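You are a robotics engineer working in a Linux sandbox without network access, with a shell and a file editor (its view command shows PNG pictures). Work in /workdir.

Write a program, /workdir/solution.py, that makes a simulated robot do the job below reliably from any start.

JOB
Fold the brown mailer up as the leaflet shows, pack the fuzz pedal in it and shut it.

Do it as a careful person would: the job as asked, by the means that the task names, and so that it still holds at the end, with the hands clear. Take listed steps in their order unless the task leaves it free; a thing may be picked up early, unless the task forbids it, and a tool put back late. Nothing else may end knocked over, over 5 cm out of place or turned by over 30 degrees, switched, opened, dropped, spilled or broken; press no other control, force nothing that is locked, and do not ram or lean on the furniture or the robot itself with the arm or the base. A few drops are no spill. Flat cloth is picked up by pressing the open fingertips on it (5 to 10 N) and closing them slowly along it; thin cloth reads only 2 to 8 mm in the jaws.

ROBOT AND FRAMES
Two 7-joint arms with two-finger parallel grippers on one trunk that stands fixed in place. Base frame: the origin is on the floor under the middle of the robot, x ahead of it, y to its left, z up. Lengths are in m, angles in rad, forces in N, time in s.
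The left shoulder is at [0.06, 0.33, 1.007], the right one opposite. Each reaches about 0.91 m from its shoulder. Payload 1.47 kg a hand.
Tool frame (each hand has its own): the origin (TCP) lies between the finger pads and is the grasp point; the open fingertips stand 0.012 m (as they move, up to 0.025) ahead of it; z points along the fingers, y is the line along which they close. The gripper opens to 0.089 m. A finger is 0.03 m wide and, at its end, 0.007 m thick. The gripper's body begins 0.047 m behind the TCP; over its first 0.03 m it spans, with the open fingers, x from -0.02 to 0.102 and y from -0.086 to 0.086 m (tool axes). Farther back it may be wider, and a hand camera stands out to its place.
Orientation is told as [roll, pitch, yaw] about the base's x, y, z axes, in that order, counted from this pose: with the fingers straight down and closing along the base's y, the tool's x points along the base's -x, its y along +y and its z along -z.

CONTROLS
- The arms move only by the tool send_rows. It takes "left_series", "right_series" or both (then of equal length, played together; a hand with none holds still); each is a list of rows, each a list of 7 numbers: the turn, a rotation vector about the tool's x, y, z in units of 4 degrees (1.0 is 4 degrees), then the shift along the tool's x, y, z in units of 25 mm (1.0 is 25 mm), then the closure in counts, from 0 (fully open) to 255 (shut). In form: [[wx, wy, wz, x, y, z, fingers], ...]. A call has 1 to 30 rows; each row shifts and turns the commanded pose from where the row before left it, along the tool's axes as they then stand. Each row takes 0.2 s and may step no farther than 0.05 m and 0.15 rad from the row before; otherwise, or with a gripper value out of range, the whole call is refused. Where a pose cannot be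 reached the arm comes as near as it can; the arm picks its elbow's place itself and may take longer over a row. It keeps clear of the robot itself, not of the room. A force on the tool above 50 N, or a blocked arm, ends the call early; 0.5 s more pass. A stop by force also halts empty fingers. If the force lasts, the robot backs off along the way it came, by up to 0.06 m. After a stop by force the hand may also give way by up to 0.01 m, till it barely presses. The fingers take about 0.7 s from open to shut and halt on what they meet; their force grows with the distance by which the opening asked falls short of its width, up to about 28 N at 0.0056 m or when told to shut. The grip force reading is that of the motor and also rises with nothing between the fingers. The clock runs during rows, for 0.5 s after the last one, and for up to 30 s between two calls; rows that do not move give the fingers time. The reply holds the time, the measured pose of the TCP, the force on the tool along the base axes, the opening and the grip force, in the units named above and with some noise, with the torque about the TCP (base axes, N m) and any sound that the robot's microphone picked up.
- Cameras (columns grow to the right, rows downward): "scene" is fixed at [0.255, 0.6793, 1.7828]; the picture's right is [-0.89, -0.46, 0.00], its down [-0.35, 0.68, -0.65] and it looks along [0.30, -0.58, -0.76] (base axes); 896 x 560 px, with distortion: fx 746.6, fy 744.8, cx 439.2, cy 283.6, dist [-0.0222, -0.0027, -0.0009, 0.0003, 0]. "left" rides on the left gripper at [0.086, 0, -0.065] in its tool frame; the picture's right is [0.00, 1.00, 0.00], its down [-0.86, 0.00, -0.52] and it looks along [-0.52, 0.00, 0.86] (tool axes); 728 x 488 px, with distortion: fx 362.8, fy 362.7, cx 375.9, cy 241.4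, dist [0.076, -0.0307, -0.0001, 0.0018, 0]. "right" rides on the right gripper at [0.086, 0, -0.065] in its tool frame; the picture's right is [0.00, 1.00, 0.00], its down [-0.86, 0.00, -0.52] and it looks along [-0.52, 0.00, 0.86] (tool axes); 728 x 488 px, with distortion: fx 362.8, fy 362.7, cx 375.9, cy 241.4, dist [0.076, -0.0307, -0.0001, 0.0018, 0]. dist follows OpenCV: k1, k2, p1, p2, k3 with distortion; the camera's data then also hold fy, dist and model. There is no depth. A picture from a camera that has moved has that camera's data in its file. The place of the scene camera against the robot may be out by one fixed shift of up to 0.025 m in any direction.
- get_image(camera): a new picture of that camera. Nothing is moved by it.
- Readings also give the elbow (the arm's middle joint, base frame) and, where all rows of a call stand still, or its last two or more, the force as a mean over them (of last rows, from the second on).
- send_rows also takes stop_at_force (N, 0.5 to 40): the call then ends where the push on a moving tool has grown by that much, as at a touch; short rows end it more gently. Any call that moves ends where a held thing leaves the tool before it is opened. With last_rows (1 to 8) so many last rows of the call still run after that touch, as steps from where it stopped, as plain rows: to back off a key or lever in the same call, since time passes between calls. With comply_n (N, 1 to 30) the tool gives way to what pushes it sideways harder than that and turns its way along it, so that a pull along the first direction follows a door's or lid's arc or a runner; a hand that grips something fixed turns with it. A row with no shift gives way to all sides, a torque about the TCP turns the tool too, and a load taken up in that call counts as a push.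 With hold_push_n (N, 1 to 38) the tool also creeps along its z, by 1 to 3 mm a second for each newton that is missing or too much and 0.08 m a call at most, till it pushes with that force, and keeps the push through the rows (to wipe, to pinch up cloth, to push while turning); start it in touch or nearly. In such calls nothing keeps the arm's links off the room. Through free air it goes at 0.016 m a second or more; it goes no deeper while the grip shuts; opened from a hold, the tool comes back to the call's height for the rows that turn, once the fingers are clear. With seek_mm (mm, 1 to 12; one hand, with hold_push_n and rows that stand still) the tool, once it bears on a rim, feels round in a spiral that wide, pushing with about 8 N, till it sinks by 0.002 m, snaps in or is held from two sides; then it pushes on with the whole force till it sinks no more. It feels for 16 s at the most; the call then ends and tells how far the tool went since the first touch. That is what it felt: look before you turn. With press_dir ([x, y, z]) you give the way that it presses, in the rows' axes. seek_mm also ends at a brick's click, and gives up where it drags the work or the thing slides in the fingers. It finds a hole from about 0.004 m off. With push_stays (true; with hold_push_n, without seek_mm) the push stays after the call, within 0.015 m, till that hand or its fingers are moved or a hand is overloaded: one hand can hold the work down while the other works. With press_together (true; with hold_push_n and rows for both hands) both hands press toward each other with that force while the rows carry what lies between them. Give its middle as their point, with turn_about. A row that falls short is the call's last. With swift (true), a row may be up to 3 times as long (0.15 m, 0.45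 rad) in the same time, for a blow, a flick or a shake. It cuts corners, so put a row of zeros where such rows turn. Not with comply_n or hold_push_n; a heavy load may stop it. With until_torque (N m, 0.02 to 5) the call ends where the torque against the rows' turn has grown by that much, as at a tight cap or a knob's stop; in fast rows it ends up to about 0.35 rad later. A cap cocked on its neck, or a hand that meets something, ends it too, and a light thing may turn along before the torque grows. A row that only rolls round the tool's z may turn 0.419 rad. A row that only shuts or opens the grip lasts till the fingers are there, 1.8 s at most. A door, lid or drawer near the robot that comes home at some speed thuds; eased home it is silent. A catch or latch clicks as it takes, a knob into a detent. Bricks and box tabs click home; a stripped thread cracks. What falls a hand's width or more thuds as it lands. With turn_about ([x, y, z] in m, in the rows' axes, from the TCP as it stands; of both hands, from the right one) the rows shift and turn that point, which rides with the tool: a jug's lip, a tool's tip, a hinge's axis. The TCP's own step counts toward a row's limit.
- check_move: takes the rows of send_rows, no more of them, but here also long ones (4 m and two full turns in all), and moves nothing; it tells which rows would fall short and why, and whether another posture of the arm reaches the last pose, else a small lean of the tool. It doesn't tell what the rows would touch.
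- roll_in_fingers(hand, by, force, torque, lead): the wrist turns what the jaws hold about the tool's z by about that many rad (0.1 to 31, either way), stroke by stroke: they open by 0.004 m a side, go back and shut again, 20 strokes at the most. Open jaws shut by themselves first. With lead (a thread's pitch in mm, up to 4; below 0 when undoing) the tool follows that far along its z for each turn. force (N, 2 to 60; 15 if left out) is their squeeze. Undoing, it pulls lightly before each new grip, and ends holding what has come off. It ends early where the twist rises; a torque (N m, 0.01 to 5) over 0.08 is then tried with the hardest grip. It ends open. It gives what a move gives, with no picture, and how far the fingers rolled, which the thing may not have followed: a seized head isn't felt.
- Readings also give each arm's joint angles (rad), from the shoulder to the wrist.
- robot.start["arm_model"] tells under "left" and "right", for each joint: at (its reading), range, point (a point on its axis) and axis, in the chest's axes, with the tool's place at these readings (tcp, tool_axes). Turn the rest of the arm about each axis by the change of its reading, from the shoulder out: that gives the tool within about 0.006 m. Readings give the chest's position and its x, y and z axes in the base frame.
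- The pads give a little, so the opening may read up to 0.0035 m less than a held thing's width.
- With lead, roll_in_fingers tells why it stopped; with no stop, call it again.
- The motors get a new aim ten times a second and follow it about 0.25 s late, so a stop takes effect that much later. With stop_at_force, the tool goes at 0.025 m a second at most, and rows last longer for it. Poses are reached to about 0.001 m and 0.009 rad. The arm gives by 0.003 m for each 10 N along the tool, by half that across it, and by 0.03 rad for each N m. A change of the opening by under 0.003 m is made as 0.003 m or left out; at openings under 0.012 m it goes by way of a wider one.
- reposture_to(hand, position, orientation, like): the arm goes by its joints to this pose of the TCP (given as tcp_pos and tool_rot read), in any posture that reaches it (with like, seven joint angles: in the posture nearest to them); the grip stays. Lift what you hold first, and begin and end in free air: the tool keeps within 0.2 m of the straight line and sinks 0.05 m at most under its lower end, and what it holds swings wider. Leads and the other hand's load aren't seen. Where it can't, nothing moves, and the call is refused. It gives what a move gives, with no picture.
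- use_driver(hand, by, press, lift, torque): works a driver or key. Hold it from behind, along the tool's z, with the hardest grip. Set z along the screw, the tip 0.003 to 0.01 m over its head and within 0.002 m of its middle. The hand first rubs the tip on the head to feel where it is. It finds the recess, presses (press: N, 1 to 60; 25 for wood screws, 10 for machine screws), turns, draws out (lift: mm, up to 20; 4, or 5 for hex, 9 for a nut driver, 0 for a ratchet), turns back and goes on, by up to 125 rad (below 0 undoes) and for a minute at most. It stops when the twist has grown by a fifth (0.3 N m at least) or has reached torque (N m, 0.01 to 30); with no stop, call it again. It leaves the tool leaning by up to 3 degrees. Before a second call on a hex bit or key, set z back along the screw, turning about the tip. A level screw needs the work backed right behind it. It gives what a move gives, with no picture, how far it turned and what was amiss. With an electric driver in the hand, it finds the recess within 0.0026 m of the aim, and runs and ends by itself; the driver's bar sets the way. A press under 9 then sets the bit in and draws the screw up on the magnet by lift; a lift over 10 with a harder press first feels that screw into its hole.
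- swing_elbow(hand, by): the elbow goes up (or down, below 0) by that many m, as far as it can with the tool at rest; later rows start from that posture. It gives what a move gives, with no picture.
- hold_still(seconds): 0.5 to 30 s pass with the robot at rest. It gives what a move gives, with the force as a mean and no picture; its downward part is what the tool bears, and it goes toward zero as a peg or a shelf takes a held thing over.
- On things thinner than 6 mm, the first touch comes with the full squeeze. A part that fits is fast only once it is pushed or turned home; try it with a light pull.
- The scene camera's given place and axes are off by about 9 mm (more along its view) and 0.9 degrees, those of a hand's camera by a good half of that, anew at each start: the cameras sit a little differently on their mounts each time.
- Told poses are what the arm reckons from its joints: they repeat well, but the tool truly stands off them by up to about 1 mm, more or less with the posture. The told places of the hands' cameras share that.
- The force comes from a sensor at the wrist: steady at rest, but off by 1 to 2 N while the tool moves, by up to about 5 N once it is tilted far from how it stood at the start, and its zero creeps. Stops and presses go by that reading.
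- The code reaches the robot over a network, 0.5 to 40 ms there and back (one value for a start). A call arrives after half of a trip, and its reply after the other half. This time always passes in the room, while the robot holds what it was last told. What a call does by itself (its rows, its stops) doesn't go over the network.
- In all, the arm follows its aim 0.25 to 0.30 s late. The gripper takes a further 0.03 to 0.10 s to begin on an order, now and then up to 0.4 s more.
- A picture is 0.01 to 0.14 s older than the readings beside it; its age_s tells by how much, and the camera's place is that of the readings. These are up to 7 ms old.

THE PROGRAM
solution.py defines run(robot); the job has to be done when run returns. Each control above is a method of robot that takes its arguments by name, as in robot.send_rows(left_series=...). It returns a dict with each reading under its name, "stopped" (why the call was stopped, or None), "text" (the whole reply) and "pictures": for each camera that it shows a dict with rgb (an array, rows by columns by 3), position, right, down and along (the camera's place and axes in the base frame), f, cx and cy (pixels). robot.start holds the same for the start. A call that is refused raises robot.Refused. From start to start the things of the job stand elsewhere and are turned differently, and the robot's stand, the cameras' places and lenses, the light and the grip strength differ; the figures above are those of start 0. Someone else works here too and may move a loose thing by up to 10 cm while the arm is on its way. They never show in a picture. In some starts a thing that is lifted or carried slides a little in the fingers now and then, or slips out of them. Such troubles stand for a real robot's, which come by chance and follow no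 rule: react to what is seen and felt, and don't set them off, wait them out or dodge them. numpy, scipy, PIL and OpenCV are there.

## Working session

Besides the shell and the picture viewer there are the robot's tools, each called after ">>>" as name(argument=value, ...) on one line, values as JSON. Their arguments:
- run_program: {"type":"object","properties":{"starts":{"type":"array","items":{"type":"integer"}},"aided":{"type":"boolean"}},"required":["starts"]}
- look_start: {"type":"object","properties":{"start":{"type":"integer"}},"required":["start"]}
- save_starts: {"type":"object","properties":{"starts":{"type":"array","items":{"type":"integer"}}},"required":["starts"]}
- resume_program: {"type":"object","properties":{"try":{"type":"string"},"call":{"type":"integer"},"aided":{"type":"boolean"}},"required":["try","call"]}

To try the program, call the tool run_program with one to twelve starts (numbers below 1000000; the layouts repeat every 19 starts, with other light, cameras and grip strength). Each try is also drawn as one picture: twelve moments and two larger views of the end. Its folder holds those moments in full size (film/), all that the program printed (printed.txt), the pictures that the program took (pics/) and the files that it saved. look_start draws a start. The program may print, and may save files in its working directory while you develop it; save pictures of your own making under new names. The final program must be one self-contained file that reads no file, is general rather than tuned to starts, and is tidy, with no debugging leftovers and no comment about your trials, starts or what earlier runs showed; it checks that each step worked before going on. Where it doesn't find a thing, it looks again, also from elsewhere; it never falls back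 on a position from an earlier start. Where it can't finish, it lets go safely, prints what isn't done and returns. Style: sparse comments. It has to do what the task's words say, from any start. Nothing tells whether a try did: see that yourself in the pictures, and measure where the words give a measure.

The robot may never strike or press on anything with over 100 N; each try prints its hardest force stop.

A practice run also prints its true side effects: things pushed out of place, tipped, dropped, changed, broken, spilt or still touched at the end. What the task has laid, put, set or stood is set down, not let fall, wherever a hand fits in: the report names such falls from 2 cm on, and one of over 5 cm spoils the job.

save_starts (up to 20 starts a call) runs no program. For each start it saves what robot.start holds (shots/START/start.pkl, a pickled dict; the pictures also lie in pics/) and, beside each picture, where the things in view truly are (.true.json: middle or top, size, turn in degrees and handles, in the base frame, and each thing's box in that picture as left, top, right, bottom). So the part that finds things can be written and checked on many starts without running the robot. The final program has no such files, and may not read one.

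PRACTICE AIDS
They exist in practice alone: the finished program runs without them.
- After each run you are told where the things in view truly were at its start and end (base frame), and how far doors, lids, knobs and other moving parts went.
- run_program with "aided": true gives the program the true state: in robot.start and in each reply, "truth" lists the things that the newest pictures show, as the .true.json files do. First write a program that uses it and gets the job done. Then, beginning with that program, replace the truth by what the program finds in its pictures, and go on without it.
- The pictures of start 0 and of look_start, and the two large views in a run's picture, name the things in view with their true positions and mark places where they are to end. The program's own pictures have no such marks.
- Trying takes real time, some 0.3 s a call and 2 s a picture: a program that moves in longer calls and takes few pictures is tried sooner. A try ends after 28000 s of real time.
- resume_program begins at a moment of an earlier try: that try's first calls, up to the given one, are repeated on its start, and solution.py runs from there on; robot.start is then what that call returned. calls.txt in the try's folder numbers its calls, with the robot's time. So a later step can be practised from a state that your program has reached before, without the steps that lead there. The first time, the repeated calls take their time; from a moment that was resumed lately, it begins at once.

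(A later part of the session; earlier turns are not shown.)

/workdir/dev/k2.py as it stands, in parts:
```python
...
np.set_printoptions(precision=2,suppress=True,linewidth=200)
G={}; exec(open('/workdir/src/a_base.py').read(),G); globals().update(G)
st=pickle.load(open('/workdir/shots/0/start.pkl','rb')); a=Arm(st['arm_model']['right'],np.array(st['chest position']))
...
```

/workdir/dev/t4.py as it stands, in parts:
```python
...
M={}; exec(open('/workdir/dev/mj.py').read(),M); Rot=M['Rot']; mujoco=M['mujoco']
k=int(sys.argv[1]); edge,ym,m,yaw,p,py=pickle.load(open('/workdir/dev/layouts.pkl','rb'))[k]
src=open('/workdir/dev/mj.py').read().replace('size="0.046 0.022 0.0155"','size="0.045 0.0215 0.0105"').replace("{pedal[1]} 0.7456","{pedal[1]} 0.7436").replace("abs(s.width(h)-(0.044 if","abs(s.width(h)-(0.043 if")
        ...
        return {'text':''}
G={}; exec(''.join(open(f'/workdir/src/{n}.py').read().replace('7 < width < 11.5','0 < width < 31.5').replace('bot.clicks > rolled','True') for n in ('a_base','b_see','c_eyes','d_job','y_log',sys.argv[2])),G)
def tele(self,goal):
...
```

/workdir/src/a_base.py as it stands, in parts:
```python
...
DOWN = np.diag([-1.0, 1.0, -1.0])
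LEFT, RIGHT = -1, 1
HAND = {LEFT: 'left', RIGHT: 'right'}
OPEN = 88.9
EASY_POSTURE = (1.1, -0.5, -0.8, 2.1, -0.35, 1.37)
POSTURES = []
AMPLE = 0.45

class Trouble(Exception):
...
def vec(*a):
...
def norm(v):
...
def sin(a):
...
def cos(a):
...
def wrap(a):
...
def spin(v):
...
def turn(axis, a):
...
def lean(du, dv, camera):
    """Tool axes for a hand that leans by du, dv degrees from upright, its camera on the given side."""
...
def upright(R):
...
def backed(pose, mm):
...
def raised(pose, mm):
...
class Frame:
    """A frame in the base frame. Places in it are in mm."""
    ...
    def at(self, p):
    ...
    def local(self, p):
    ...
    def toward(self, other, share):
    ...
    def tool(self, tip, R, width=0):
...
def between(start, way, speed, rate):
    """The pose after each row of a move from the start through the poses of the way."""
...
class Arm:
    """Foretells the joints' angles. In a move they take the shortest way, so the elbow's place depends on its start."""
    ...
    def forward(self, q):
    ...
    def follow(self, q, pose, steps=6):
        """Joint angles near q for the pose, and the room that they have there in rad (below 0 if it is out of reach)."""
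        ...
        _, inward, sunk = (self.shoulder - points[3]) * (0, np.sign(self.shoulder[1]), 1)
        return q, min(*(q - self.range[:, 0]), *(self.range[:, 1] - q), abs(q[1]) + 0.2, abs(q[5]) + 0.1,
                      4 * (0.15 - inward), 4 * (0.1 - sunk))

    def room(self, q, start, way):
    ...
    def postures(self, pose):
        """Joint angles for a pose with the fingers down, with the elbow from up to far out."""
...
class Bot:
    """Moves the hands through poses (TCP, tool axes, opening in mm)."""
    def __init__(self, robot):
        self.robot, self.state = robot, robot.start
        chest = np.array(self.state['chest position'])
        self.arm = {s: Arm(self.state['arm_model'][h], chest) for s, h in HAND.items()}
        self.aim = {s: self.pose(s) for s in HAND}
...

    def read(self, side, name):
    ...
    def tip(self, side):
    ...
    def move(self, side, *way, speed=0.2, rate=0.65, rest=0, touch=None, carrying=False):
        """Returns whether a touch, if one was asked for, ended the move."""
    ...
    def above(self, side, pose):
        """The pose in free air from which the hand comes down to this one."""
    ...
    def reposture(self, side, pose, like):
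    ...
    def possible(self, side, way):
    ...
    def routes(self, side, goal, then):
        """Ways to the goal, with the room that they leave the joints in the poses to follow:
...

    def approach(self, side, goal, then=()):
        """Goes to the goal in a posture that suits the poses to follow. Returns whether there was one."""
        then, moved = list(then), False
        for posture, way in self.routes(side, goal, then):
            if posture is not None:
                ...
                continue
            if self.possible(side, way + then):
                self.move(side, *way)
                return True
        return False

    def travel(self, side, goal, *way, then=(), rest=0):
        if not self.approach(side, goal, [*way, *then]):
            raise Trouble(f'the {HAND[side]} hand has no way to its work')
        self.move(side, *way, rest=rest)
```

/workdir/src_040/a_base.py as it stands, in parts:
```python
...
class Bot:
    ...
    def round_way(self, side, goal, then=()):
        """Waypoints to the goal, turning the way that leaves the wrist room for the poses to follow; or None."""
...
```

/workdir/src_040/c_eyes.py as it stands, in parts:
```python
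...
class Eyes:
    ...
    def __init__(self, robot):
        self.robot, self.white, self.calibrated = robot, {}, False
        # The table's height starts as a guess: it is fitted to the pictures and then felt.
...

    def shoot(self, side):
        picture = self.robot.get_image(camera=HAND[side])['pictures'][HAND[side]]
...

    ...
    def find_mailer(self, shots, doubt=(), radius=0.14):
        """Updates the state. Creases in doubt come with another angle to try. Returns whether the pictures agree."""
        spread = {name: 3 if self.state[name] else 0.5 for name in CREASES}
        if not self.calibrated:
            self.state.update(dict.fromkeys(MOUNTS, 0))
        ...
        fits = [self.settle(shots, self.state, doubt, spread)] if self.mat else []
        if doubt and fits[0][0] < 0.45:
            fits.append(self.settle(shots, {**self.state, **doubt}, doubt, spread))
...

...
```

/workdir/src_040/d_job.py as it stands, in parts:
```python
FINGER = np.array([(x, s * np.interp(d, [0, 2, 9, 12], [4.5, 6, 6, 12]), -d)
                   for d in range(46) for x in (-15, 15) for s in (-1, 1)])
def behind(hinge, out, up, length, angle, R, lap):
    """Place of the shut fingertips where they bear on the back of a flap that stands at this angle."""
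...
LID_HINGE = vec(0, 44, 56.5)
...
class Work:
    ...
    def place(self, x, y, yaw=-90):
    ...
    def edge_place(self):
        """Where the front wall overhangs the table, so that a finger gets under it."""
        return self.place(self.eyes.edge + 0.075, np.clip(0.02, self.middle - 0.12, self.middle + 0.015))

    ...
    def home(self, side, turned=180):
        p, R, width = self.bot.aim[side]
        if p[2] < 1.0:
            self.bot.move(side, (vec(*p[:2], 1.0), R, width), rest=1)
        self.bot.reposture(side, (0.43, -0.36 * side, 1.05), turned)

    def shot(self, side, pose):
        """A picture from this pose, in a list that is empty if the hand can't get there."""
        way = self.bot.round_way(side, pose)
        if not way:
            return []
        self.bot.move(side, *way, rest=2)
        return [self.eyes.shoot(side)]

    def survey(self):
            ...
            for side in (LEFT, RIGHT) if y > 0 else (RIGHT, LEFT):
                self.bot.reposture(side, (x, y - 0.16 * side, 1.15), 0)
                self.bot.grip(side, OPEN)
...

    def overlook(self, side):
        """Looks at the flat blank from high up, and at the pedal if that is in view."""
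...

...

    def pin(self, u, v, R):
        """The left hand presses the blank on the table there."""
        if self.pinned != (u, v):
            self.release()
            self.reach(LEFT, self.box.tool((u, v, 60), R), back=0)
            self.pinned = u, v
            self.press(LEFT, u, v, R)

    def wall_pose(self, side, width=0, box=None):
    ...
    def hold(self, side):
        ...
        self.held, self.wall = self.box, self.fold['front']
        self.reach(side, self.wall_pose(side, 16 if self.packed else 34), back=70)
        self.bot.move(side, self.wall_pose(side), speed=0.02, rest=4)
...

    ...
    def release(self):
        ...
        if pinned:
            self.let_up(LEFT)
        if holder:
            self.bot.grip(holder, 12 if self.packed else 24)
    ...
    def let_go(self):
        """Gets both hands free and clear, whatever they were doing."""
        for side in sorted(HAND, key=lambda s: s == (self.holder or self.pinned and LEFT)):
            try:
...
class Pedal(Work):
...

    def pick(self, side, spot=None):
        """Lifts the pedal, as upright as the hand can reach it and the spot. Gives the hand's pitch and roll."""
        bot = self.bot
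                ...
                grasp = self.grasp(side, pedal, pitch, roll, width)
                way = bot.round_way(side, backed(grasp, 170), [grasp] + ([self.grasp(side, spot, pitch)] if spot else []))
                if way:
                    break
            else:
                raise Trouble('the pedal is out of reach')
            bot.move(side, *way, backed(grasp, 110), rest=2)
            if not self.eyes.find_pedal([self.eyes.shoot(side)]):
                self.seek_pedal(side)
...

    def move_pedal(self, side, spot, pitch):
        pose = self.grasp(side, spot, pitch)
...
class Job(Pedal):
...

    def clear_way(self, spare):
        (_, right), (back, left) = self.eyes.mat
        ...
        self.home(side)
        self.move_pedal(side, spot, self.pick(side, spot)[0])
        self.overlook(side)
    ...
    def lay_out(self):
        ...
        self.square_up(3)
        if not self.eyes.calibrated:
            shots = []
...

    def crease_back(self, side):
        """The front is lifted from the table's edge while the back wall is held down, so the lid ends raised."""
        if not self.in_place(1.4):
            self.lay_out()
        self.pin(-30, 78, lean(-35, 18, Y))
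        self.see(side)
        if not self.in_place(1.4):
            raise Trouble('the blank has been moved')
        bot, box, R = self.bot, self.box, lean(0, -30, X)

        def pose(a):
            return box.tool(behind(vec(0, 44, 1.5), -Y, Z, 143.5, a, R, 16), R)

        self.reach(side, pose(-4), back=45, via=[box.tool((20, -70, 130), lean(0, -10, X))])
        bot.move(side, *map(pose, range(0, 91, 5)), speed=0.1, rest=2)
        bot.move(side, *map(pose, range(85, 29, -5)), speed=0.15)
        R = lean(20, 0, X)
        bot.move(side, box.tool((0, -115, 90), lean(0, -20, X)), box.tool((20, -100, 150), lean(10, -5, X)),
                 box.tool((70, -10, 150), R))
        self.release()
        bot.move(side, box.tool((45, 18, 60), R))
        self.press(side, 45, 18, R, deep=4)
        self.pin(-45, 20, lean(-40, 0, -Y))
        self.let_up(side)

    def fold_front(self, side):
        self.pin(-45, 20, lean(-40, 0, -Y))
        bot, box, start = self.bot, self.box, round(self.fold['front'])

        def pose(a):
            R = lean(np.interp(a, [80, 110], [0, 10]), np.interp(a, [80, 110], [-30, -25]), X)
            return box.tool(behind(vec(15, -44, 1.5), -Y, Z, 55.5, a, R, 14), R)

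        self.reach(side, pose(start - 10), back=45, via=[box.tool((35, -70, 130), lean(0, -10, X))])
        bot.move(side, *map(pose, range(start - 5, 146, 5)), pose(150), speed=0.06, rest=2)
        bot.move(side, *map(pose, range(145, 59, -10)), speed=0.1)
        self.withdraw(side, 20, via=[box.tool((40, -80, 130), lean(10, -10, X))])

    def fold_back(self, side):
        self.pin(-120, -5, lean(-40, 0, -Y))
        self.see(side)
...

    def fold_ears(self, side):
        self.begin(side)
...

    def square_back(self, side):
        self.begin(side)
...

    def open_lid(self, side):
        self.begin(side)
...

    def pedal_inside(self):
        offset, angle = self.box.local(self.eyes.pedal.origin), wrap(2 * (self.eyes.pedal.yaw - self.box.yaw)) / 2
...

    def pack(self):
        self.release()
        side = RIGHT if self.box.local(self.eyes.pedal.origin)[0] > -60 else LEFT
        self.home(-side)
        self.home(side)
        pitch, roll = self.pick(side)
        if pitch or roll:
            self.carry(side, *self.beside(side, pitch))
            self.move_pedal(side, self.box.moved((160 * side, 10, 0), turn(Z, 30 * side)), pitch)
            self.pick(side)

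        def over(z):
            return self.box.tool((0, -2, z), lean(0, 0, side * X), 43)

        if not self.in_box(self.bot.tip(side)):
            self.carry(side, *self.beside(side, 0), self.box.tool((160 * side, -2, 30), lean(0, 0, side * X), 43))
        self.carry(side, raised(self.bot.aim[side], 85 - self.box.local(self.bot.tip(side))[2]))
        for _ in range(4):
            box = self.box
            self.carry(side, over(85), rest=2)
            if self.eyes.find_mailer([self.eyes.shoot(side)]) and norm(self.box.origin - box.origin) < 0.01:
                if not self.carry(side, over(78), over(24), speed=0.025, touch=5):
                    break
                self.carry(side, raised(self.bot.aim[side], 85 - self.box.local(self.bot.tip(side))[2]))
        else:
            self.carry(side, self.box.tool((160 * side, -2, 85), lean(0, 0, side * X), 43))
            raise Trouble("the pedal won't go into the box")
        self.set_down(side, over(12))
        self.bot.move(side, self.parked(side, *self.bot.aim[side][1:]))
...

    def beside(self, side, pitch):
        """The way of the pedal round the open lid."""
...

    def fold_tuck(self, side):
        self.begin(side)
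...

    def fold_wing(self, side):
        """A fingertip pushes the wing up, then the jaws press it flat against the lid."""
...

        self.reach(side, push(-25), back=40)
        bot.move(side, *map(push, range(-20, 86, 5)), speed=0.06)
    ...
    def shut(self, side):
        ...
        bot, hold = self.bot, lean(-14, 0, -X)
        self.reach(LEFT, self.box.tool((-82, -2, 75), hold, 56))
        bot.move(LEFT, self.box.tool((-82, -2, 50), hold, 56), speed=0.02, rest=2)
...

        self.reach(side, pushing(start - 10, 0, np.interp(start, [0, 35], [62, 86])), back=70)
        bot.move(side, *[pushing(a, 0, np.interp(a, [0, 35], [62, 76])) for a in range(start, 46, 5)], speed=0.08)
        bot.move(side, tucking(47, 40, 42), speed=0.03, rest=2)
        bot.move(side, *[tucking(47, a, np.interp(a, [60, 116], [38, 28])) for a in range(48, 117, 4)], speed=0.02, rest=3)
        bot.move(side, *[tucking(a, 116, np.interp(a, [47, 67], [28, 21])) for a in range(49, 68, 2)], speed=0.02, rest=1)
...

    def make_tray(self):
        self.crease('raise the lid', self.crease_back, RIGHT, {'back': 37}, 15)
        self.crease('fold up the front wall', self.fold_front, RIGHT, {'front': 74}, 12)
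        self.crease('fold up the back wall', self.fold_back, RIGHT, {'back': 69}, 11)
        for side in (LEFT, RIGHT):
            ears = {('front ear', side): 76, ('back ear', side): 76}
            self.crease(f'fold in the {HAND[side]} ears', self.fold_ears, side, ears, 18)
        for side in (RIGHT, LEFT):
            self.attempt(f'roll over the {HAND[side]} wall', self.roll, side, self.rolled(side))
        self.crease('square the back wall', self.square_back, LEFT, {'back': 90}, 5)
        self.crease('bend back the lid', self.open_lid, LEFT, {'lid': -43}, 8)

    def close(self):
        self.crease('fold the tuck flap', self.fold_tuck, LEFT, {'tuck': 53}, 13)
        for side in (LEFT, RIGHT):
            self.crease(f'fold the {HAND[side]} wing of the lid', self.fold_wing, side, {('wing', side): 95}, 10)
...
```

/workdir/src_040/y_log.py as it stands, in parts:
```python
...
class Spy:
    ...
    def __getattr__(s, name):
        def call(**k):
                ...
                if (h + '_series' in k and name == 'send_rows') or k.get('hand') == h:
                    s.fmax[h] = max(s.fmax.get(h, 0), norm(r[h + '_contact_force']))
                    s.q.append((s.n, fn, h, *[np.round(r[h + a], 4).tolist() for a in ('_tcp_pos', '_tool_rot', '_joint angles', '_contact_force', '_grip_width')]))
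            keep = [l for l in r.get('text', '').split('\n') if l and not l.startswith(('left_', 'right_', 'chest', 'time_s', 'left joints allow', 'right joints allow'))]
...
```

```bash
cd /workdir && python - <<'E'
def sub(s,a,b,n=1):
    assert s.count(a)>=1,a
    assert n==0 or s.count(a)==n,(a,s.count(a))
    return s.replace(a,b)
s=open('src/a_base.py').read()
s=sub(s,"EASY_POSTURE = (1.1, -0.5, -0.8, 2.1, -0.35, 1.37)\nPOSTURES = []\n",
"""POSTURES = np.array([(1.45, -0.4, -0.9, 2.1, -0.3, 1.3), (1.8, -0.65, -1.1, 2.05, -0.6, 1.45),
                     (2.05, -1.0, -1.1, 2.0, -0.85, 1.7), (-0.4, -0.25, 0.7, 2.1, 0.2, 1.3)])
POSTURES = np.vstack([POSTURES, POSTURES * (1, -1, 1, 1, 1, 1) + np.sign(POSTURES) * (-np.pi, 0, -np.pi, 0, 0, 0)])
""")
s=sub(s,"abs(q[5]) + 0.1,\n                      4 *","abs(q[5]) + 0.1,\n                      3 * (q[3] - 0.7), 4 *")
s=sub(s,'''    def approach(self, side, goal, then=()):
        """Goes to the goal in a posture that suits the poses to follow. Returns whether there was one."""
        then, moved = list(then), False
        for posture, way in self.routes(side, goal, then):''','''    def approach(self, side, goal, *way, then=(), rest=0):
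        """Goes to the goal and on along the way, in a posture that also suits the poses to follow.
        Returns whether there was one."""
        then, moved = [*way, *then], False
        for posture, first in self.routes(side, goal, then):''')
s=sub(s,'''            if self.possible(side, way + then):
                self.move(side, *way)
                return True
        return False

    def travel(self, side, goal, *way, then=(), rest=0):
        if not self.approach(side, goal, [*way, *then]):
            raise Trouble(f'the {HAND[side]} hand has no way to its work')
        self.move(side, *way, rest=rest)
''','''            if self.possible(side, first + then):
                self.move(side, *first, *way, rest=rest)
                return True
        return False

    def travel(self, side, *way, **how):
        if not self.approach(side, *way, **how):
            raise Trouble(f'the {HAND[side]} hand has no way to its work')

    def stand(self, side, position, turned):
        """Goes there in an easy posture, fingers down, the camera turned inward and round by so many degrees."""
        pose = vec(*position), turn(Z, -side * turned) @ DOWN, OPEN
        self.reposture(side, pose, [*POSTURES[0], np.radians(turned - 150)])
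''')
open('src/a_base.py','w').write(s)

s=open('src/d_job.py').read()
s=sub(s,"return self.place(self.eyes.edge + 0.075, np.clip(0.02, self.middle - 0.12, self.middle + 0.015))",
"""x = np.clip(0.42, self.eyes.edge + 0.055, self.eyes.edge + 0.076)
        return self.place(x, np.clip(0.02, self.middle - 0.09, self.middle + 0.015))""")
s=sub(s,'''        p, R, width = self.bot.aim[side]
        if p[2] < 1.0:
            self.bot.move(side, (vec(*p[:2], 1.0), R, width), rest=1)
        self.bot.reposture(side, (0.43, -0.36 * side, 1.05), turned)
''','''        self.bot.stand(side, (0.43, -0.36 * side, 1.05), turned)
''')
s=sub(s,'''        way = self.bot.round_way(side, pose)
        if not way:
            return []
        self.bot.move(side, *way, rest=2)
        return [self.eyes.shoot(side)]
''','''        return [self.eyes.shoot(side)] if self.bot.approach(side, pose, rest=2) else []
''')
s=sub(s,"self.bot.reposture(side, (x, y - 0.16 * side, 1.15), 0)","self.bot.stand(side, (x, y - 0.16 * side, 1.15), 0)")
s=sub(s,'''    def pin(self, u, v, R):
        """The left hand presses the blank on the table there."""
        if self.pinned != (u, v):
            self.release()
            self.reach(LEFT, self.box.tool((u, v, 60), R), back=0)
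            self.pinned = u, v
            self.press(LEFT, u, v, R)
''','''    def pin(self, side, u, v, R):
        """The hand presses the blank on the table there."""
        if self.pinned != (side, u, v):
            self.release()
            self.reach(side, self.box.tool((u, v, 60), R), back=0, then=[self.box.tool((u, v, 0), R)])
            self.pinned = side, u, v
            self.press(side, u, v, R)
''')
s=sub(s,"self.reach(side, self.wall_pose(side, 16 if self.packed else 34), back=70)",
"self.reach(side, self.wall_pose(side, 16 if self.packed else 34), back=70, then=[self.wall_pose(side, box=self.inner_place)])")
s=sub(s,"            self.let_up(LEFT)\n        if holder","            self.let_up(pinned[0])\n        if holder")
s=sub(s,"(self.holder or self.pinned and LEFT)","(self.holder or self.pinned and self.pinned[0])")
# pick
s=sub(s,'''    def pick(self, side, spot=None):
        """Lifts the pedal, as upright as the hand can reach it and the spot. Gives the hand's pitch and roll."""''',
'''    def pick(self, side, onward):
        """Lifts the pedal, as upright as the hand can reach it and the poses onward. Gives the hand's pitch and roll."""''')
s=sub(s,'''                way = bot.round_way(side, backed(grasp, 170), [grasp] + ([self.grasp(side, spot, pitch)] if spot else []))
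                if way:
                    break
            else:
                raise Trouble('the pedal is out of reach')
            bot.move(side, *way, backed(grasp, 110), rest=2)
''','''                if bot.approach(side, backed(grasp, 170), backed(grasp, 110), then=[grasp, *onward(pitch, roll)], rest=2):
                    break
            else:
                raise Trouble('the pedal is out of reach')
''')
s=sub(s,"self.move_pedal(side, spot, self.pick(side, spot)[0])",
"""pitch, _ = self.pick(side, lambda pitch, _: [backed(self.grasp(side, spot, pitch), mm) for mm in (0, 180)])
        self.move_pedal(side, spot, pitch)""")
# crease_back .. fold_back
a=s.index("    def crease_back(self, side):"); b=s.index("    def pedal_inside(self):")
s=s[:a]+'''    def crease_back(self, side):
        """The front is lifted from the table's edge while the back wall is held down, so the lid ends raised."""
        if not self.in_place(1.4):
            self.lay_out()
        self.pin(-side, -30, 78, lean(-35, 18, Y))
        self.see(side)
        if not self.in_place(1.4):
            raise Trouble('the blank has been moved')
        bot, box, R, pressing = self.bot, self.box, lean(0, -self.slant, X), lean(20, 0, X)

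        def pose(a):
            return box.tool(behind(vec(0, 44, 1.5), -Y, Z, 143.5, a, R, 16), R)

        up = [pose(a) for a in range(0, 91, 5)]
        over = [box.tool((0, -115, 90), lean(0, -20, X)), box.tool((20, -100, 150), lean(10, -5, X)), box.tool((70, -10, 150), pressing)]
        self.reach(side, pose(-3), back=45, via=[box.tool((20, -70, 130), lean(0, -10, X))], then=up + over)
        bot.move(side, *up, speed=0.1, rest=2)
        bot.move(side, *map(pose, range(85, 29, -5)), speed=0.15)
        bot.move(side, *over)
        self.release()
        bot.move(side, box.tool((45, 18, 60), pressing))
        self.press(side, 45, 18, pressing, deep=4)
        self.pin(-side, -45, 20, lean(-40, 0, -Y))
        self.let_up(side)

    @property
    def slant(self):
        """How far the hand that gets under the front wall may lean back and stay clear of the robot's body."""
        return np.interp(self.box.origin[0], [0.365, 0.39], [22, 30])

    def fold_front(self, side):
        self.pin(-side, -45, 20, lean(-40, 0, -Y))
        bot, box, start = self.bot, self.box, round(self.fold['front'])

        def pose(a):
            R = lean(np.interp(a, [80, 110], [0, 10]), np.interp(a, [0, 20, 80, 110], [-self.slant, -30, -30, -25]), X)
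            return box.tool(behind(vec(15, -44, 1.5), -Y, Z, 55.5, a, R, 14), R)

        up = [pose(a) for a in [*range(start - 5, 146, 5), 150]]
        self.reach(side, pose(start - 10), back=45, via=[box.tool((35, -70, 130), lean(0, -10, X))], then=up)
        bot.move(side, *up, speed=0.06, rest=2)
        bot.move(side, *map(pose, range(145, 59, -10)), speed=0.1)
        self.withdraw(side, 20, via=[box.tool((40, -80, 130), lean(10, -10, X))])

    def fold_back(self, side):
        self.pin(-side, -120 * side, -5, lean(-40 * side, 0, -Y))
        self.see(side)
        bot, box, R, start = self.bot, self.box, lean(30 * side, 0, side * X), round(self.fold['back'])

        def pose(a):
            return box.tool(behind(vec(15 * side, 44, 1.5), Y, Z, 186, a, R, 22), R)

        first, up = pose(start - 6), [pose(a) for a in [*range(start, 146, 5), 148]]
        clear = first[0] + 0.01 * box.R[:, 1], *first[1:]
        self.reach(side, first, back=0, via=[backed(clear, 60), clear], then=up)
        bot.move(side, *up, speed=0.1, rest=2)
        bot.move(side, *map(pose, range(140, 59, -10)), speed=0.15)
        self.withdraw(side, 60)

    def fold_ears(self, side):
        self.begin(side)
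        box, R = self.box, lean(52 * side, 0, -Y)
        for end, wall in ((-1, 'front'), (1, 'back')):
            hinge, out, inward = vec(72 * side, end * (44 + 15 * cos(self.fold[wall])), 15), side * X, -end * Y

            def pose(a):
                along, back = out * cos(a) + inward * sin(a), out * sin(a) - inward * cos(a)
                radius = np.interp(a, [30, 80], [34, 27])
                return box.tool(hinge + radius * along + back * (1.5 - (FINGER[:48] @ R.T @ back).min()), R)

            push = [pose(a) for a in range(-15, 151, 5)]
            self.reach(side, pose(-20), then=push)
            self.bot.move(side, *push, speed=0.06, rest=2)
            self.bot.move(side, *map(pose, range(150, 69, -10)), speed=0.1)
            self.withdraw(side, 60)

    def roll(self, side):
        """The holding hand tilts the box, a finger gets under the side flap and rolls it over the ears."""
        self.begin(side)
        bot, box, rolled = self.bot, self.box, self.fold['outer wall', -side] > 60
        far = 77 if rolled else 194
        lifted = self.held.moved((0, 0, 2), turn(Y, -side * np.degrees(np.arcsin(50 / (far + 194)))), (-side * far, 0, 0))

        def pose(a):
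            R = lean(side * np.interp(a, [40, 90], [35, 20]), 0, -Y)
            return box.tool(behind(vec(75.5 * side, 0, 1.5), side * X, Z, 119, a, R, np.interp(a, [20, 60], [28, 20])), R)

        def jaws(u, z, width):
            return box.tool(((u + width / 2) * side, -3, z), lean(0, -12, -Y), width)

        def top(z):
            return box.tool((72 * side, 0, z), lean(15 * side, -5, -Y))

        self.reach(side, box.tool((222 * side, 0, 14), lean(35 * side, 0, -Y)),
                   then=[pose(20), pose(60), pose(95), jaws(45, 88, 0), jaws(72, 22, 0), jaws(60, 72, 0), top(50)])
        bot.move(-side, self.wall_pose(-side, box=lifted), speed=0.05, rest=2)
        bot.move(side, pose(20), speed=0.08)
        bot.move(-side, self.wall_pose(-side), speed=0.04, rest=1)
        bot.move(side, *map(pose, range(25, 61, 5)), speed=0.08)
        self.wall = self.fold['front'] = 90
        bot.move(-side, self.wall_pose(-side), speed=0.03, rate=0.3)
        bot.move(side, *map(pose, range(65, 96, 5)), speed=0.08, rest=1)
        bot.move(side, box.tool((62 * side, -3, 100), lean(15 * side, -12, -Y)), jaws(45, 88, 0), speed=0.05)
        bot.move(side, *[jaws(45, 88, w) for w in range(5, 51, 5)], rest=2)
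        bot.move(side, jaws(38, 72, 50), jaws(38, 57, 50), jaws(40, 45, 50), jaws(42, 35, 48), speed=0.03, rest=1)
        bot.move(side, jaws(48, 25, 38), jaws(56, 22, 26), jaws(62, 22, 16), jaws(72.5, 22, 0), speed=0.012, rest=4)
        width = bot.width(side)
        bot.move(side, jaws(60, 22, 25), rest=3)
        bot.move(side, jaws(60, 72, 25), speed=0.1)
        if not 7 < width < 11.5:
            raise Trouble(f'the {HAND[side]} wall is not rolled over')
        for z in (56, 53, 50, 47):
            bot.move(side, top(72), speed=0.1, rest=3)
            bot.move(side, top(z), speed=0.02, rest=2)
            if bot.clicks > rolled:
                self.withdraw(side, 40)
                self.eyes.lock({**self.rolled(side), 'front': 90})
                return self.see(side)
        raise Trouble("the wall's tab has not clicked into its slot")

    def rolled(self, side):
        return {('outer wall', side): 90, ('wall top', side): 86, ('inner wall', side): 93}

    def square_back(self, side):
        """A finger comes in from the side, under the lid's wing, and pushes the back wall upright, where its ears hold it."""
        self.begin(side)
        box, R, start = self.box, lean(65 * side, 0, Z), round(min(self.fold['back'], 80))

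        def pose(a):
            gap = 1.5 - (FINGER @ R.T @ vec(0, sin(a), -cos(a))).min()
            return box.tool((50 * side, 44 + (gap + 27.5 * cos(a)) / sin(a), 29), R)

        push = [pose(a) for a in [*range(start - 5, 90, 5), 91]]
        self.reach(side, pose(start - 10), back=80, via=[box.tool((220 * side, 90, 120), R)], then=push)
        self.bot.move(side, *push, speed=0.02, rest=2)
        self.bot.move(side, pose(start - 5), speed=0.04)
        self.withdraw(side, 100)

    def open_lid(self, side):
        self.begin(side)
        box = self.box

        def pose(a):
            R = lean(20 * side, np.interp(a, [0, 60], [-15, -5]), -Y)
            length = np.interp(a, [20, 60], [131, 105])
            return box.tool(behind(LID_HINGE + 25 * side * X, -Y, Z, length, 90 + a, R, 20), R)

        push = [pose(a) for a in range(-20, 91, 5)]
        self.reach(side, pose(-25), back=30, then=push)
        self.bot.move(side, *push, speed=0.08, rest=2)
        self.bot.move(side, *map(pose, range(90, 29, -10)), speed=0.1)
        self.withdraw(side, 60)

'''+s[b:]
a=s.index("    def pack(self):"); b=s.index("        self.carry(side, raised(self.bot.aim[side], 85 - self.box.local(self.bot.tip(side))[2]))\n        for _ in range(4)")
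s=s[:a]+'''    def pack(self):
        """A pedal that the hand can only take at a slant is first set down beside the box."""
        self.release()
        side = RIGHT if self.box.local(self.eyes.pedal.origin)[0] > -60 else LEFT

        def over(z, u=0):
            return self.box.tool((u * side, -2, z), lean(0, 0, side * X), 43)

        def onward(pitch, roll):
            if self.in_box(self.eyes.pedal.origin):
                return []
            u, v, _ = self.box.local(self.eyes.pedal.origin)
            R = turn(Z, 30 * side) @ lean(-pitch * side, 0, side * X)
            way = [self.box.tool((max(u * side, 165) * side, v, 30), R, 43), self.box.tool((165 * side, 10, 30), R, 43)]
            return way if pitch or roll else [*way, over(30, 160), over(85, 160)]

        self.home(-side)
        self.home(side)
        for _ in range(3):
            pitch, roll = self.pick(side, onward)
            if onward(pitch, roll):
                self.carry(side, *onward(pitch, roll))
            if not pitch and not roll:
                break
            self.move_pedal(side, self.box.moved((160 * side, 10, 0), turn(Z, 30 * side)), pitch)
        else:
            raise Trouble("the pedal can't be taken from above")
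'''+s[b:]
s=sub(s,"self.carry(side, self.box.tool((160 * side, -2, 85), lean(0, 0, side * X), 43))","self.carry(side, over(85, 160))")
a=s.index("    def beside(self, side, pitch):"); b=s.index("    def fold_tuck(self, side):")
s=s[:a]+s[b:]
s=sub(s,"self.reach(side, push(-25), back=40)","self.reach(side, push(-25), back=40, then=[push(20), push(85), jaws(120), jaws(170)])")
s=sub(s,"self.reach(LEFT, self.box.tool((-82, -2, 75), hold, 56))","self.reach(LEFT, self.box.tool((-82, -2, 75), hold, 56), then=[self.box.tool((-82, -2, 50), hold, 56)])")
s=sub(s,'''        self.reach(side, pushing(start - 10, 0, np.interp(start, [0, 35], [62, 86])), back=70)
        bot.move(side, *[pushing(a, 0, np.interp(a, [0, 35], [62, 76])) for a in range(start, 46, 5)], speed=0.08)
        bot.move(side, tucking(47, 40, 42), speed=0.03, rest=2)
''','''        self.reach(side, pushing(start - 10, 0, np.interp(start, [0, 35], [62, 86])), back=70,
                   then=[pushing(45, 0, 80), tucking(47, 30, 58), tucking(47, 116, 28), tucking(67, 116, 21), pushing(96, 0, 44)])
        bot.move(side, *[pushing(a, 0, np.interp(a, [0, 35], [62, 80])) for a in range(start, 46, 5)], speed=0.08)
        bot.move(side, tucking(47, 30, 60), tucking(47, 25, 50), speed=0.03, rest=2)
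        bot.move(side, tucking(47, 30, 40), speed=0.02, rest=2)
''')
a=s.index("    def make_tray(self):"); b=s.index("    def close(self):")
s=s[:a]+'''    def make_tray(self):
        self.crease('raise the lid', self.crease_back, RIGHT, {'back': 37}, 15)
        self.crease('fold up the front wall', self.fold_front, RIGHT, {'front': 74}, 12)
        near = LEFT if self.box.origin[1] > -0.02 else RIGHT
        self.crease('fold up the back wall', self.fold_back, near, {'back': 69}, 11)
        for side in (-near, near):
            ears = {('front ear', side): 76, ('back ear', side): 76}
            self.crease(f'fold in the {HAND[side]} ears', self.fold_ears, side, ears, 18)
        for side in (near, -near):
            self.attempt(f'roll over the {HAND[side]} wall', self.roll, side, self.rolled(side))
        self.crease('square the back wall', self.square_back, -near, {'back': 90}, 7)
        self.eyes.lock({'back': 89.5})
        self.crease('bend back the lid', self.open_lid, -near, {'lid': -43}, 8)

'''+s[b:]
open('src/d_job.py','w').write(s)

s=open('src/c_eyes.py').read()
s=sub(s,"self.robot, self.white, self.calibrated = robot, {}, False","self.robot, self.white, self.calibrated, self.locked = robot, {}, False, set()")
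s=sub(s,'''    def shoot(self, side):''','''    def lock(self, creases):
        """These creases can't move any more."""
        self.state.update(creases)
        self.locked.update(creases)

    def shoot(self, side):''')
s=sub(s,'''        spread = {name: 3 if self.state[name] else 0.5 for name in CREASES}
''','''        doubt = {name: angle for name, angle in dict(doubt).items() if name not in self.locked}
        spread = {name: 3 if self.state[name] else 0.5 for name in CREASES if name not in self.locked}
''')
s=sub(s,"if doubt and fits[0][0] < 0.45:","if doubt and fits[0][0] < 0.6:")
open('src/c_eyes.py','w').write(s)
E
cat > dev/km.py <<'E'
"""kinematic mock: python dev/km.py LAYOUT..."""
import sys,time,pickle,numpy as np
G={}; exec(''.join(open(f'/workdir/src/{n}.py').read() for n in ('a_base','b_see','c_eyes','d_job')),G); globals().update(G)
LAY=pickle.load(open('/workdir/dev/layouts.pkl','rb'))
def stack():
    f=sys._getframe(1); names=[]
    while f: names.append(f.f_code.co_name); f=f.f_back
    return names
STEPS=('slide','clear_way','lay_out','crease_back','fold_front','fold_back','hold','fold_ears','roll','square_back','open_lid','pack','fold_tuck','fold_wing','shut')
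def step():
    n=stack(); return ('see ' if 'see' in n or 'overlook' in n else '')+next((s for s in n if s in STEPS),'-')
def seg(a,b,c,d):
    t=np.linspace(0,1,8)[:,None]; return np.linalg.norm((a+t*(b-a))[:,None]-(c+t*(d-c))[None],axis=2).min()
class Mock:
    class Refused(Exception): pass
    def __init__(s,k):
        st=pickle.load(open(f'/workdir/shots/{k}/start.pkl','rb')); s.st={k:st[k] for k in('arm_model','chest position')}
        s.arm={h:Arm(st['arm_model'][h],np.array(st['chest position'])) for h in HAND.values()}; s.q={h:np.array(st[h+'_joint angles']) for h in s.arm}
        s.cmd={h:s.arm[h].forward(s.q[h])[:2] for h in s.arm}; s.w={h:0.0889 for h in s.arm}; s.t=0; s.room={}; s.rep={}; s.near={}; s.start=s.reply()
    def reply(s,stopped=None,text=''):
        r=dict(s.st,stopped=stopped,text=text,time_s=s.t)
        for h in s.arm: r.update({h+'_tcp_pos':s.cmd[h][0],h+'_tool_rot':Rotation.from_matrix(s.cmd[h][1]@DOWN).as_euler('xyz'),h+'_grip_width':s.w[h],h+'_joint angles':s.q[h],h+'_contact_force':np.zeros(3)})
        return r
    def poses(s,h,rows):
        p,R=s.cmd[h]
        for r in np.array(rows): p=p+R@r[3:6]*0.025; R=R@spin(np.radians(4*r[:3])); yield p,R,r[6]
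    def check_move(s,**k): return {'text':''}
    def send_rows(s,stop_at_force=None,**k):
        (h,rows),=k.items(); h=h[:-7]; n=stack(); key=step()+'/'+h[0]; a=s.arm[h]
        for i,(p,R,g) in enumerate(list(s.poses(h,rows))):
            s.t+=0.2; s.cmd[h]=p,R; s.q[h],room=a.follow(s.q[h],(p,R),12)
            if room<s.room.get(key,(0.3,))[0]: s.room[key]=(room,s.q[h].round(1))
            s.w[h]=0.0889*(1-g/255) if g<254 else 0.043 if 'pick' in n or 'carry' in n else 0.0094 if n[2]=='roll' else 0.003
            if stop_at_force==4 and (p+R[:,2]*0.0123)[2]<0.733: return s.reply(f'in row {i+1} as much as was asked')
            if i%3==0:
                L=[]
                for o in s.arm:
                    pp,RR,P,_=s.arm[o].forward(s.q[o]); L.append([(P[3],P[5]),(P[5],pp-0.11*RR[:,2])])
                d=min(seg(*x,*y) for x in L[0] for y in L[1])
                if d<0.15: s.near[key]=min(d,s.near.get(key,1))
        s.t+=0.5
        return s.reply(text='click' if n[2]=='roll' and 0.78<(p+R[:,2]*0.0244)[2]<0.79 and g>254 and h==s.job_side() and len(rows)<9 and R[2,2]<-0.95 else '')
    def job_side(s): return HAND[-s.job.holder]
    def reposture_to(s,hand,position,orientation,like):
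        R=Rotation.from_euler('xyz',orientation).as_matrix()@DOWN; s.cmd[hand]=np.array(position),R; s.q[hand],room=s.arm[hand].follow(like,s.cmd[hand],40); s.t+=3
        if 'approach' in stack(): s.rep[step()+'/'+hand[0]]=s.rep.get(step()+'/'+hand[0],0)+1
        return s.reply()
for k in map(int,sys.argv[1:]):
    edge,ym,m,yaw,p,py=LAY[k]; r=Mock(k); j=r.job=Job(r); e=j.eyes; t=time.time()
    e.state.update(x=m[0],y=m[1],yaw=yaw); e.edge=edge; e.mat=[[edge+0.024,ym-0.226],[edge+0.424,ym+0.226]]; e.pedal=Frame((*p,0.73),turn(Z,py))
    e.shoot=lambda s:1; e.find_mailer=e.find_mat=lambda *a,**k:True; e.calibrate=lambda s:setattr(e,'calibrated',True)
    def fp(shots):
        if 'pack' in stack() and 'pick' not in stack() and 'move_pedal' not in stack(): e.pedal=j.box
        return True
    e.find_pedal=fp; slide=j.slide
    def sl(goal):
        ov=j.overlook
        def o(side):
            b=j.box; part=min(1,150/(norm(b.local(goal.origin))+1),66/(abs(wrap(goal.yaw-b.yaw))+0.1)); b=b.toward(goal,part); e.state.update(x=b.origin[0],y=b.origin[1],yaw=b.yaw,z=0.73); ov(side)
        j.overlook=o
        try: slide(goal)
        finally: del j.overlook
    j.slide=sl
    try: j.work(); end='ok'
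    except Trouble as x: end=str(x)
    print(f'== {k} {end} t{r.t:.0f} cpu{time.time()-t:.0f} rep',' '.join(f'{a}{b if b>1 else ""}' for a,b in r.rep.items()))
    print('   room',' '.join(f'{a}={b[0]:.2f}{b[1].tolist() if b[0]<0.15 else ""}' for a,b in r.room.items()),'| near',' '.join(f'{a}={b:.2f}' for a,b in r.near.items()),flush=True)
E
time python dev/km.py 0 2 4
```

```text
Could not yet raise the lid: the right hand has no way to its work
Could not yet raise the lid: the right hand has no way to its work
Could not yet raise the lid: the right hand has no way to its work
== 0 could not raise the lid t156 cpu1 rep slide/r lay_out/l2 lay_out/r2 see crease_back/r see -/r2
   room lay_out/l=0.29 | near 
== 2 ok t866 cpu8 rep slide/l2 see slide/l lay_out/l lay_out/r2 see crease_back/r2 crease_back/r see -/r10 fold_front/r fold_back/r fold_back/l see hold/l hold/l2 fold_ears/r see fold_ears/l fold_ears/l see roll/r2 roll/r open_lid/r pack/r see pack/r2 see fold_tuck/l fold_tuck/l see -/l2 fold_wing/l fold_wing/r shut/r
   room slide/l=0.25 see slide/l=0.28 crease_back/r=-0.11[-0.8, -0.7, 2.2, 2.6, 0.7, 0.1, 2.4] fold_front/r=-0.09[-0.8, -0.6, 2.2, 2.6, 0.7, 0.1, 2.4] fold_back/r=0.27 fold_back/l=0.24 hold/l=0.10[0.1, 0.2, 0.8, 2.5, 2.4, -0.0, -0.1] hold/r=0.10[-1.0, -0.5, 1.3, 2.3, 0.5, 1.1, 1.5] fold_ears/r=0.23 see fold_ears/l=0.08[-0.6, 0.8, 1.6, 1.6, 2.4, -1.6, -0.7] roll/r=0.10[-0.3, 0.4, 1.0, 2.6, 0.4, -0.0, 1.8] see roll/r=0.10[-0.9, -0.5, 1.1, 2.1, 0.5, 1.3, 1.5] pack/r=0.25 see pack/r=0.24 fold_tuck/l=0.21 shut/r=-0.11[1.3, 0.6, -0.9, 1.9, 0.8, 0.9, 1.6] | near 
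Could not yet raise the lid: the right hand has no way to its work
Could not yet raise the lid: the right hand has no way to its work
Could not yet raise the lid: the right hand has no way to its work
== 4 could not raise the lid t199 cpu2 rep clear_way/r see clear_way/r slide/l lay_out/l2 lay_out/r see crease_back/r2 see -/r4
   room  | near 
real	0m12.120s
user	0m9.973s
sys	0m0.174s
```

```bash
cd /workdir && cat > dev/k3.py <<'E'
import sys,pickle,numpy as np
np.set_printoptions(precision=1,suppress=True,linewidth=200)
G={}; exec(''.join(open(f'/workdir/src/{n}.py').read() for n in ('a_base','b_see','c_eyes','d_job')),G); globals().update(G)
st=pickle.load(open('/workdir/shots/0/start.pkl','rb'))
class RB: start=st
bot=Bot(RB)
def table(side,way,show=3):
    a=bot.arm[side]; top=bot.above(side,way[0]); out=[]
    for i,q in enumerate(a.postures(top)):
        least=(9,q,0)
        path=between(top,way,0.3,1.5)
        for k,pose in enumerate(path):
            q,room=a.follow(q,pose)
            if room<least[0]: least=(room,q,k/len(path))
        out.append((round(least[0],2),i,least[1],least[2]))
    out.sort(key=lambda o:-o[0])
    return ' '.join(f'{o[0]}#{o[1]}{o[2]}@{o[3]:.1f}' for o in out[:show])
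def B(x,y): return Frame((x,y,0.73),turn(Z,-90))
def parked(box,side,R): return box.at((200*side,10,195)),upright(R),0
E
cat > /tmp/a.py <<'E'
exec(open('/workdir/dev/k3.py').read())
for x,sl in ((0.372,24),(0.42,30),(0.451,30)):
  for y in (0.02,0.1):
    box=B(x,y)
    for side,du,cam in ((1,0,1),(1,15,1),(1,0,-1),(1,15,-1),(-1,0,1),(-1,15,1)):
        C=side*cam*X; R=lean(du*side,-sl,C); pr=lean(20*side,0,C)
        pose=lambda a: box.tool(behind(vec(0,44,1.5),-Y,Z,143.5,a,R,16),R)
        way=[parked(box,side,R),box.tool((20*side,-70,130),lean(du*side,-10,C)),backed(pose(-3),45),pose(-3)]+[pose(a) for a in range(0,91,5)]+[pose(30),box.tool((0,-115,90),lean(du*side,-20,C)),box.tool((70*side,-10,150),pr),box.tool((45*side,18,0),pr)]
        print(x,y,side,du,cam,table(side,way,2))
E
python /tmp/a.py
```

```text
0.372 0.02 1 0 1 -0.18#3[-0.7 -0.9  1.6  2.3  0.9  0.7  1.9]@0.7 -0.18#7[ 2.4  0.9 -1.6  2.3  0.9  0.7  1.9]@0.7
0.372 0.02 1 15 1 -0.1#3[-0.6 -0.9  2.1  2.5  2.   0.4  1.4]@0.3 -0.1#7[ 2.6  0.9 -1.1  2.5  2.   0.4  1.4]@0.3
0.372 0.02 1 0 -1 0.01#1[ 1.7  0.4 -0.6  2.5 -1.   0.2  0.5]@0.3 0.01#5[-1.4 -0.4  2.6  2.5 -1.   0.2  0.5]@0.3
0.372 0.02 1 15 -1 0.08#1[ 1.3  0.3 -0.2  2.5 -2.1  0.2  1.5]@0.3 0.08#5[-1.9 -0.3  2.9  2.5 -2.1  0.2  1.5]@0.3
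0.372 0.02 -1 0 1 -0.25#2[ 2.  -1.5 -1.3  2.5 -1.2  1.3 -3.3]@0.9 -0.25#6[-1.2  1.5  1.9  2.5 -1.2  1.3 -3.3]@0.9
0.372 0.02 -1 15 1 -0.08#3[-1.2 -0.5  2.4  2.9  0.  -0.4  2.8]@0.3 -0.26#2[ 2.  -1.5 -1.3  2.5 -1.2  1.3 -3.3]@0.9
0.372 0.1 1 0 1 -0.18#1[ 2.   0.6 -0.7  2.3 -0.1  0.3  3. ]@0.3 -0.18#5[-1.1 -0.6  2.4  2.3 -0.1  0.3  3. ]@0.3
0.372 0.1 1 15 1 -0.22#3[-1.  -0.7  2.5  2.3  1.5  0.   1.7]@0.3 -0.22#7[ 2.2  0.7 -0.7  2.3  1.5  0.   1.7]@0.3
0.372 0.1 1 0 -1 0.09#6[ 0.5  0.6  0.8  2.2 -1.4  0.8  0.7]@0.3 -0.14#0[ 1.7  0.5 -0.5  2.3 -0.6  0.3  0.3]@0.3
0.372 0.1 1 15 -1 0.18#6[ 0.4  0.6  0.8  2.3 -1.8  0.6  1. ]@0.3 -0.18#0[ 1.8  0.6 -0.8  2.3 -1.4 -0.1  1. ]@0.3
0.372 0.1 -1 0 1 0.04#3[-0.8 -0.4  2.1  3.   0.1 -0.2  2.8]@0.3 -0.45#2[ 1.8 -1.7 -1.7  2.6 -1.6  1.3 -3.5]@1.0
0.372 0.1 -1 15 1 -0.46#2[ 1.8 -1.8 -1.7  2.6 -1.7  1.4 -3.5]@1.0 -0.46#6[-1.4  1.8  1.4  2.6 -1.7  1.4 -3.5]@1.0
0.42 0.02 1 0 1 -0.22#3[-0.9 -0.8  2.2  2.5  0.9  0.1  2.3]@0.3 -0.22#7[ 2.3  0.8 -0.9  2.5  0.9  0.1  2.3]@0.3
0.42 0.02 1 15 1 -0.18#3[-1.5 -0.5  2.8  2.6  0.7 -0.5  2.2]@0.3 -0.18#7[ 1.6  0.5 -0.3  2.6  0.7 -0.5  2.2]@0.3
0.42 0.02 1 0 -1 0.24#6[ 0.2  0.   0.4  2.4  0.5  0.6 -1.4]@0.9 -0.08#0[ 1.4  0.5 -0.8  2.3  1.3  0.7 -2. ]@1.0
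0.42 0.02 1 15 -1 -0.03#1[ 1.5  0.4 -0.5  2.4 -2.2  0.2  1.6]@0.3 -0.03#5[-1.7 -0.4  2.7  2.4 -2.2  0.2  1.6]@0.3
0.42 0.02 -1 0 1 -0.34#2[ 2.  -1.4 -1.3  2.4 -1.2  1.3 -3.4]@0.9 -0.34#6[-1.1  1.4  1.8  2.4 -1.2  1.3 -3.4]@0.9
0.42 0.02 -1 15 1 -0.34#2[ 2.  -1.4 -1.3  2.4 -1.2  1.3 -3.4]@0.9 -0.34#6[-1.1  1.4  1.8  2.4 -1.2  1.3 -3.4]@0.9
0.42 0.1 1 0 1 -0.24#0[ 1.9  0.7 -0.7  2.3 -0.3  0.2  3.2]@0.3 -0.24#4[-1.2 -0.7  2.4  2.3 -0.3  0.2  3.2]@0.3
0.42 0.1 1 15 1 -0.27#0[ 2.   0.7 -0.9  2.4 -0.4 -0.2  3.3]@0.3 -0.27#1[ 1.9  0.7 -0.6  2.4  0.6 -0.2  2.4]@0.3
0.42 0.1 1 0 -1 0.11#6[ 0.4  0.7  0.8  2.2 -1.5  0.9  0.8]@0.3 0.05#3[ 0.6  0.6  0.6  2.2 -1.4  0.8  0.8]@0.3
0.42 0.1 1 15 -1 0.21#6[ 0.3  0.7  0.8  2.3 -1.9  0.7  1. ]@0.3 0.11#3[ 0.5  0.5  0.5  2.3 -1.8  0.6  1. ]@0.3
0.42 0.1 -1 0 1 -0.13#3[-1.  -0.6  2.1  2.9 -0.  -0.3  2.9]@0.3 -0.51#2[ 1.9 -1.7 -1.7  2.4 -1.6  1.3 -3.6]@1.0
0.42 0.1 -1 15 1 -0.51#2[ 1.9 -1.7 -1.7  2.4 -1.6  1.3 -3.6]@1.0 -0.51#6[-1.2  1.7  1.5  2.4 -1.6  1.3 -3.6]@1.0
0.451 0.02 1 0 1 -0.21#1[ 2.   0.6 -0.9  2.5 -0.4 -0.   3.2]@0.3 -0.21#5[-1.2 -0.6  2.2  2.5 -0.4 -0.   3.2]@0.3
0.451 0.02 1 15 1 -0.2#3[-1.5 -0.6  2.6  2.6  0.3 -0.4  2.5]@0.3 -0.2#7[ 1.7  0.6 -0.5  2.6  0.3 -0.4  2.5]@0.3
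0.451 0.02 1 0 -1 0.36#6[ 0.1  0.6  0.9  2.4 -1.7  0.9  0.8]@0.3 -0.12#0[ 1.7  0.5 -0.7  2.4 -1.1  0.1  0.6]@0.3
0.451 0.02 1 15 -1 0.36#6[-1.   0.2  1.8  2.6 -1.   0.3  0.1]@0.8 0.04#2[ 3.  -0.7 -2.1  2.5 -2.1  0.7  1. ]@0.3
0.451 0.02 -1 0 1 -0.39#2[ 2.2 -1.5 -1.7  2.2 -1.5  1.1 -3.4]@1.0 -0.39#6[-0.9  1.5  1.4  2.2 -1.5  1.1 -3.4]@1.0
0.451 0.02 -1 15 1 -0.4#2[ 2.1 -1.4 -1.3  2.3 -1.2  1.3 -3.5]@0.9 -0.4#6[-1.1  1.4  1.8  2.3 -1.2  1.3 -3.5]@0.9
0.451 0.1 1 0 1 -0.32#0[ 2.   0.8 -0.8  2.3  0.2  0.2  2.8]@0.3 -0.32#4[-1.1 -0.8  2.3  2.3  0.2  0.2  2.7]@0.3
0.451 0.1 1 15 1 -0.29#0[ 1.8  0.7 -0.6  2.4  0.4 -0.2  2.5]@0.3 -0.29#4[-1.4 -0.7  2.6  2.4  0.4 -0.2  2.5]@0.3
0.451 0.1 1 0 -1 0.15#6[ 0.3  0.7  0.8  2.1 -1.6  0.9  0.7]@0.3 0.06#5[ 0.6  0.6  0.6  2.1 -1.4  0.8  0.7]@0.3
0.451 0.1 1 15 -1 0.25#6[ 0.2  0.7  0.8  2.2 -1.9  0.7  0.9]@0.3 0.09#5[ 0.6  0.5  0.4  2.2 -1.8  0.5  1. ]@0.3
0.451 0.1 -1 0 1 -0.18#3[-1.1 -0.6  2.1  2.9 -0.2 -0.3  2.9]@0.3 -0.45#7[ 3.5 -0.1 -3.2  2.4  0.7  0.6  1.3]@1.0
0.451 0.1 -1 15 1 -0.55#2[ 2.  -1.7 -1.7  2.3 -1.6  1.3 -3.6]@1.0 -0.55#6[-1.2  1.7  1.5  2.3 -1.6  1.3 -3.6]@1.0
```

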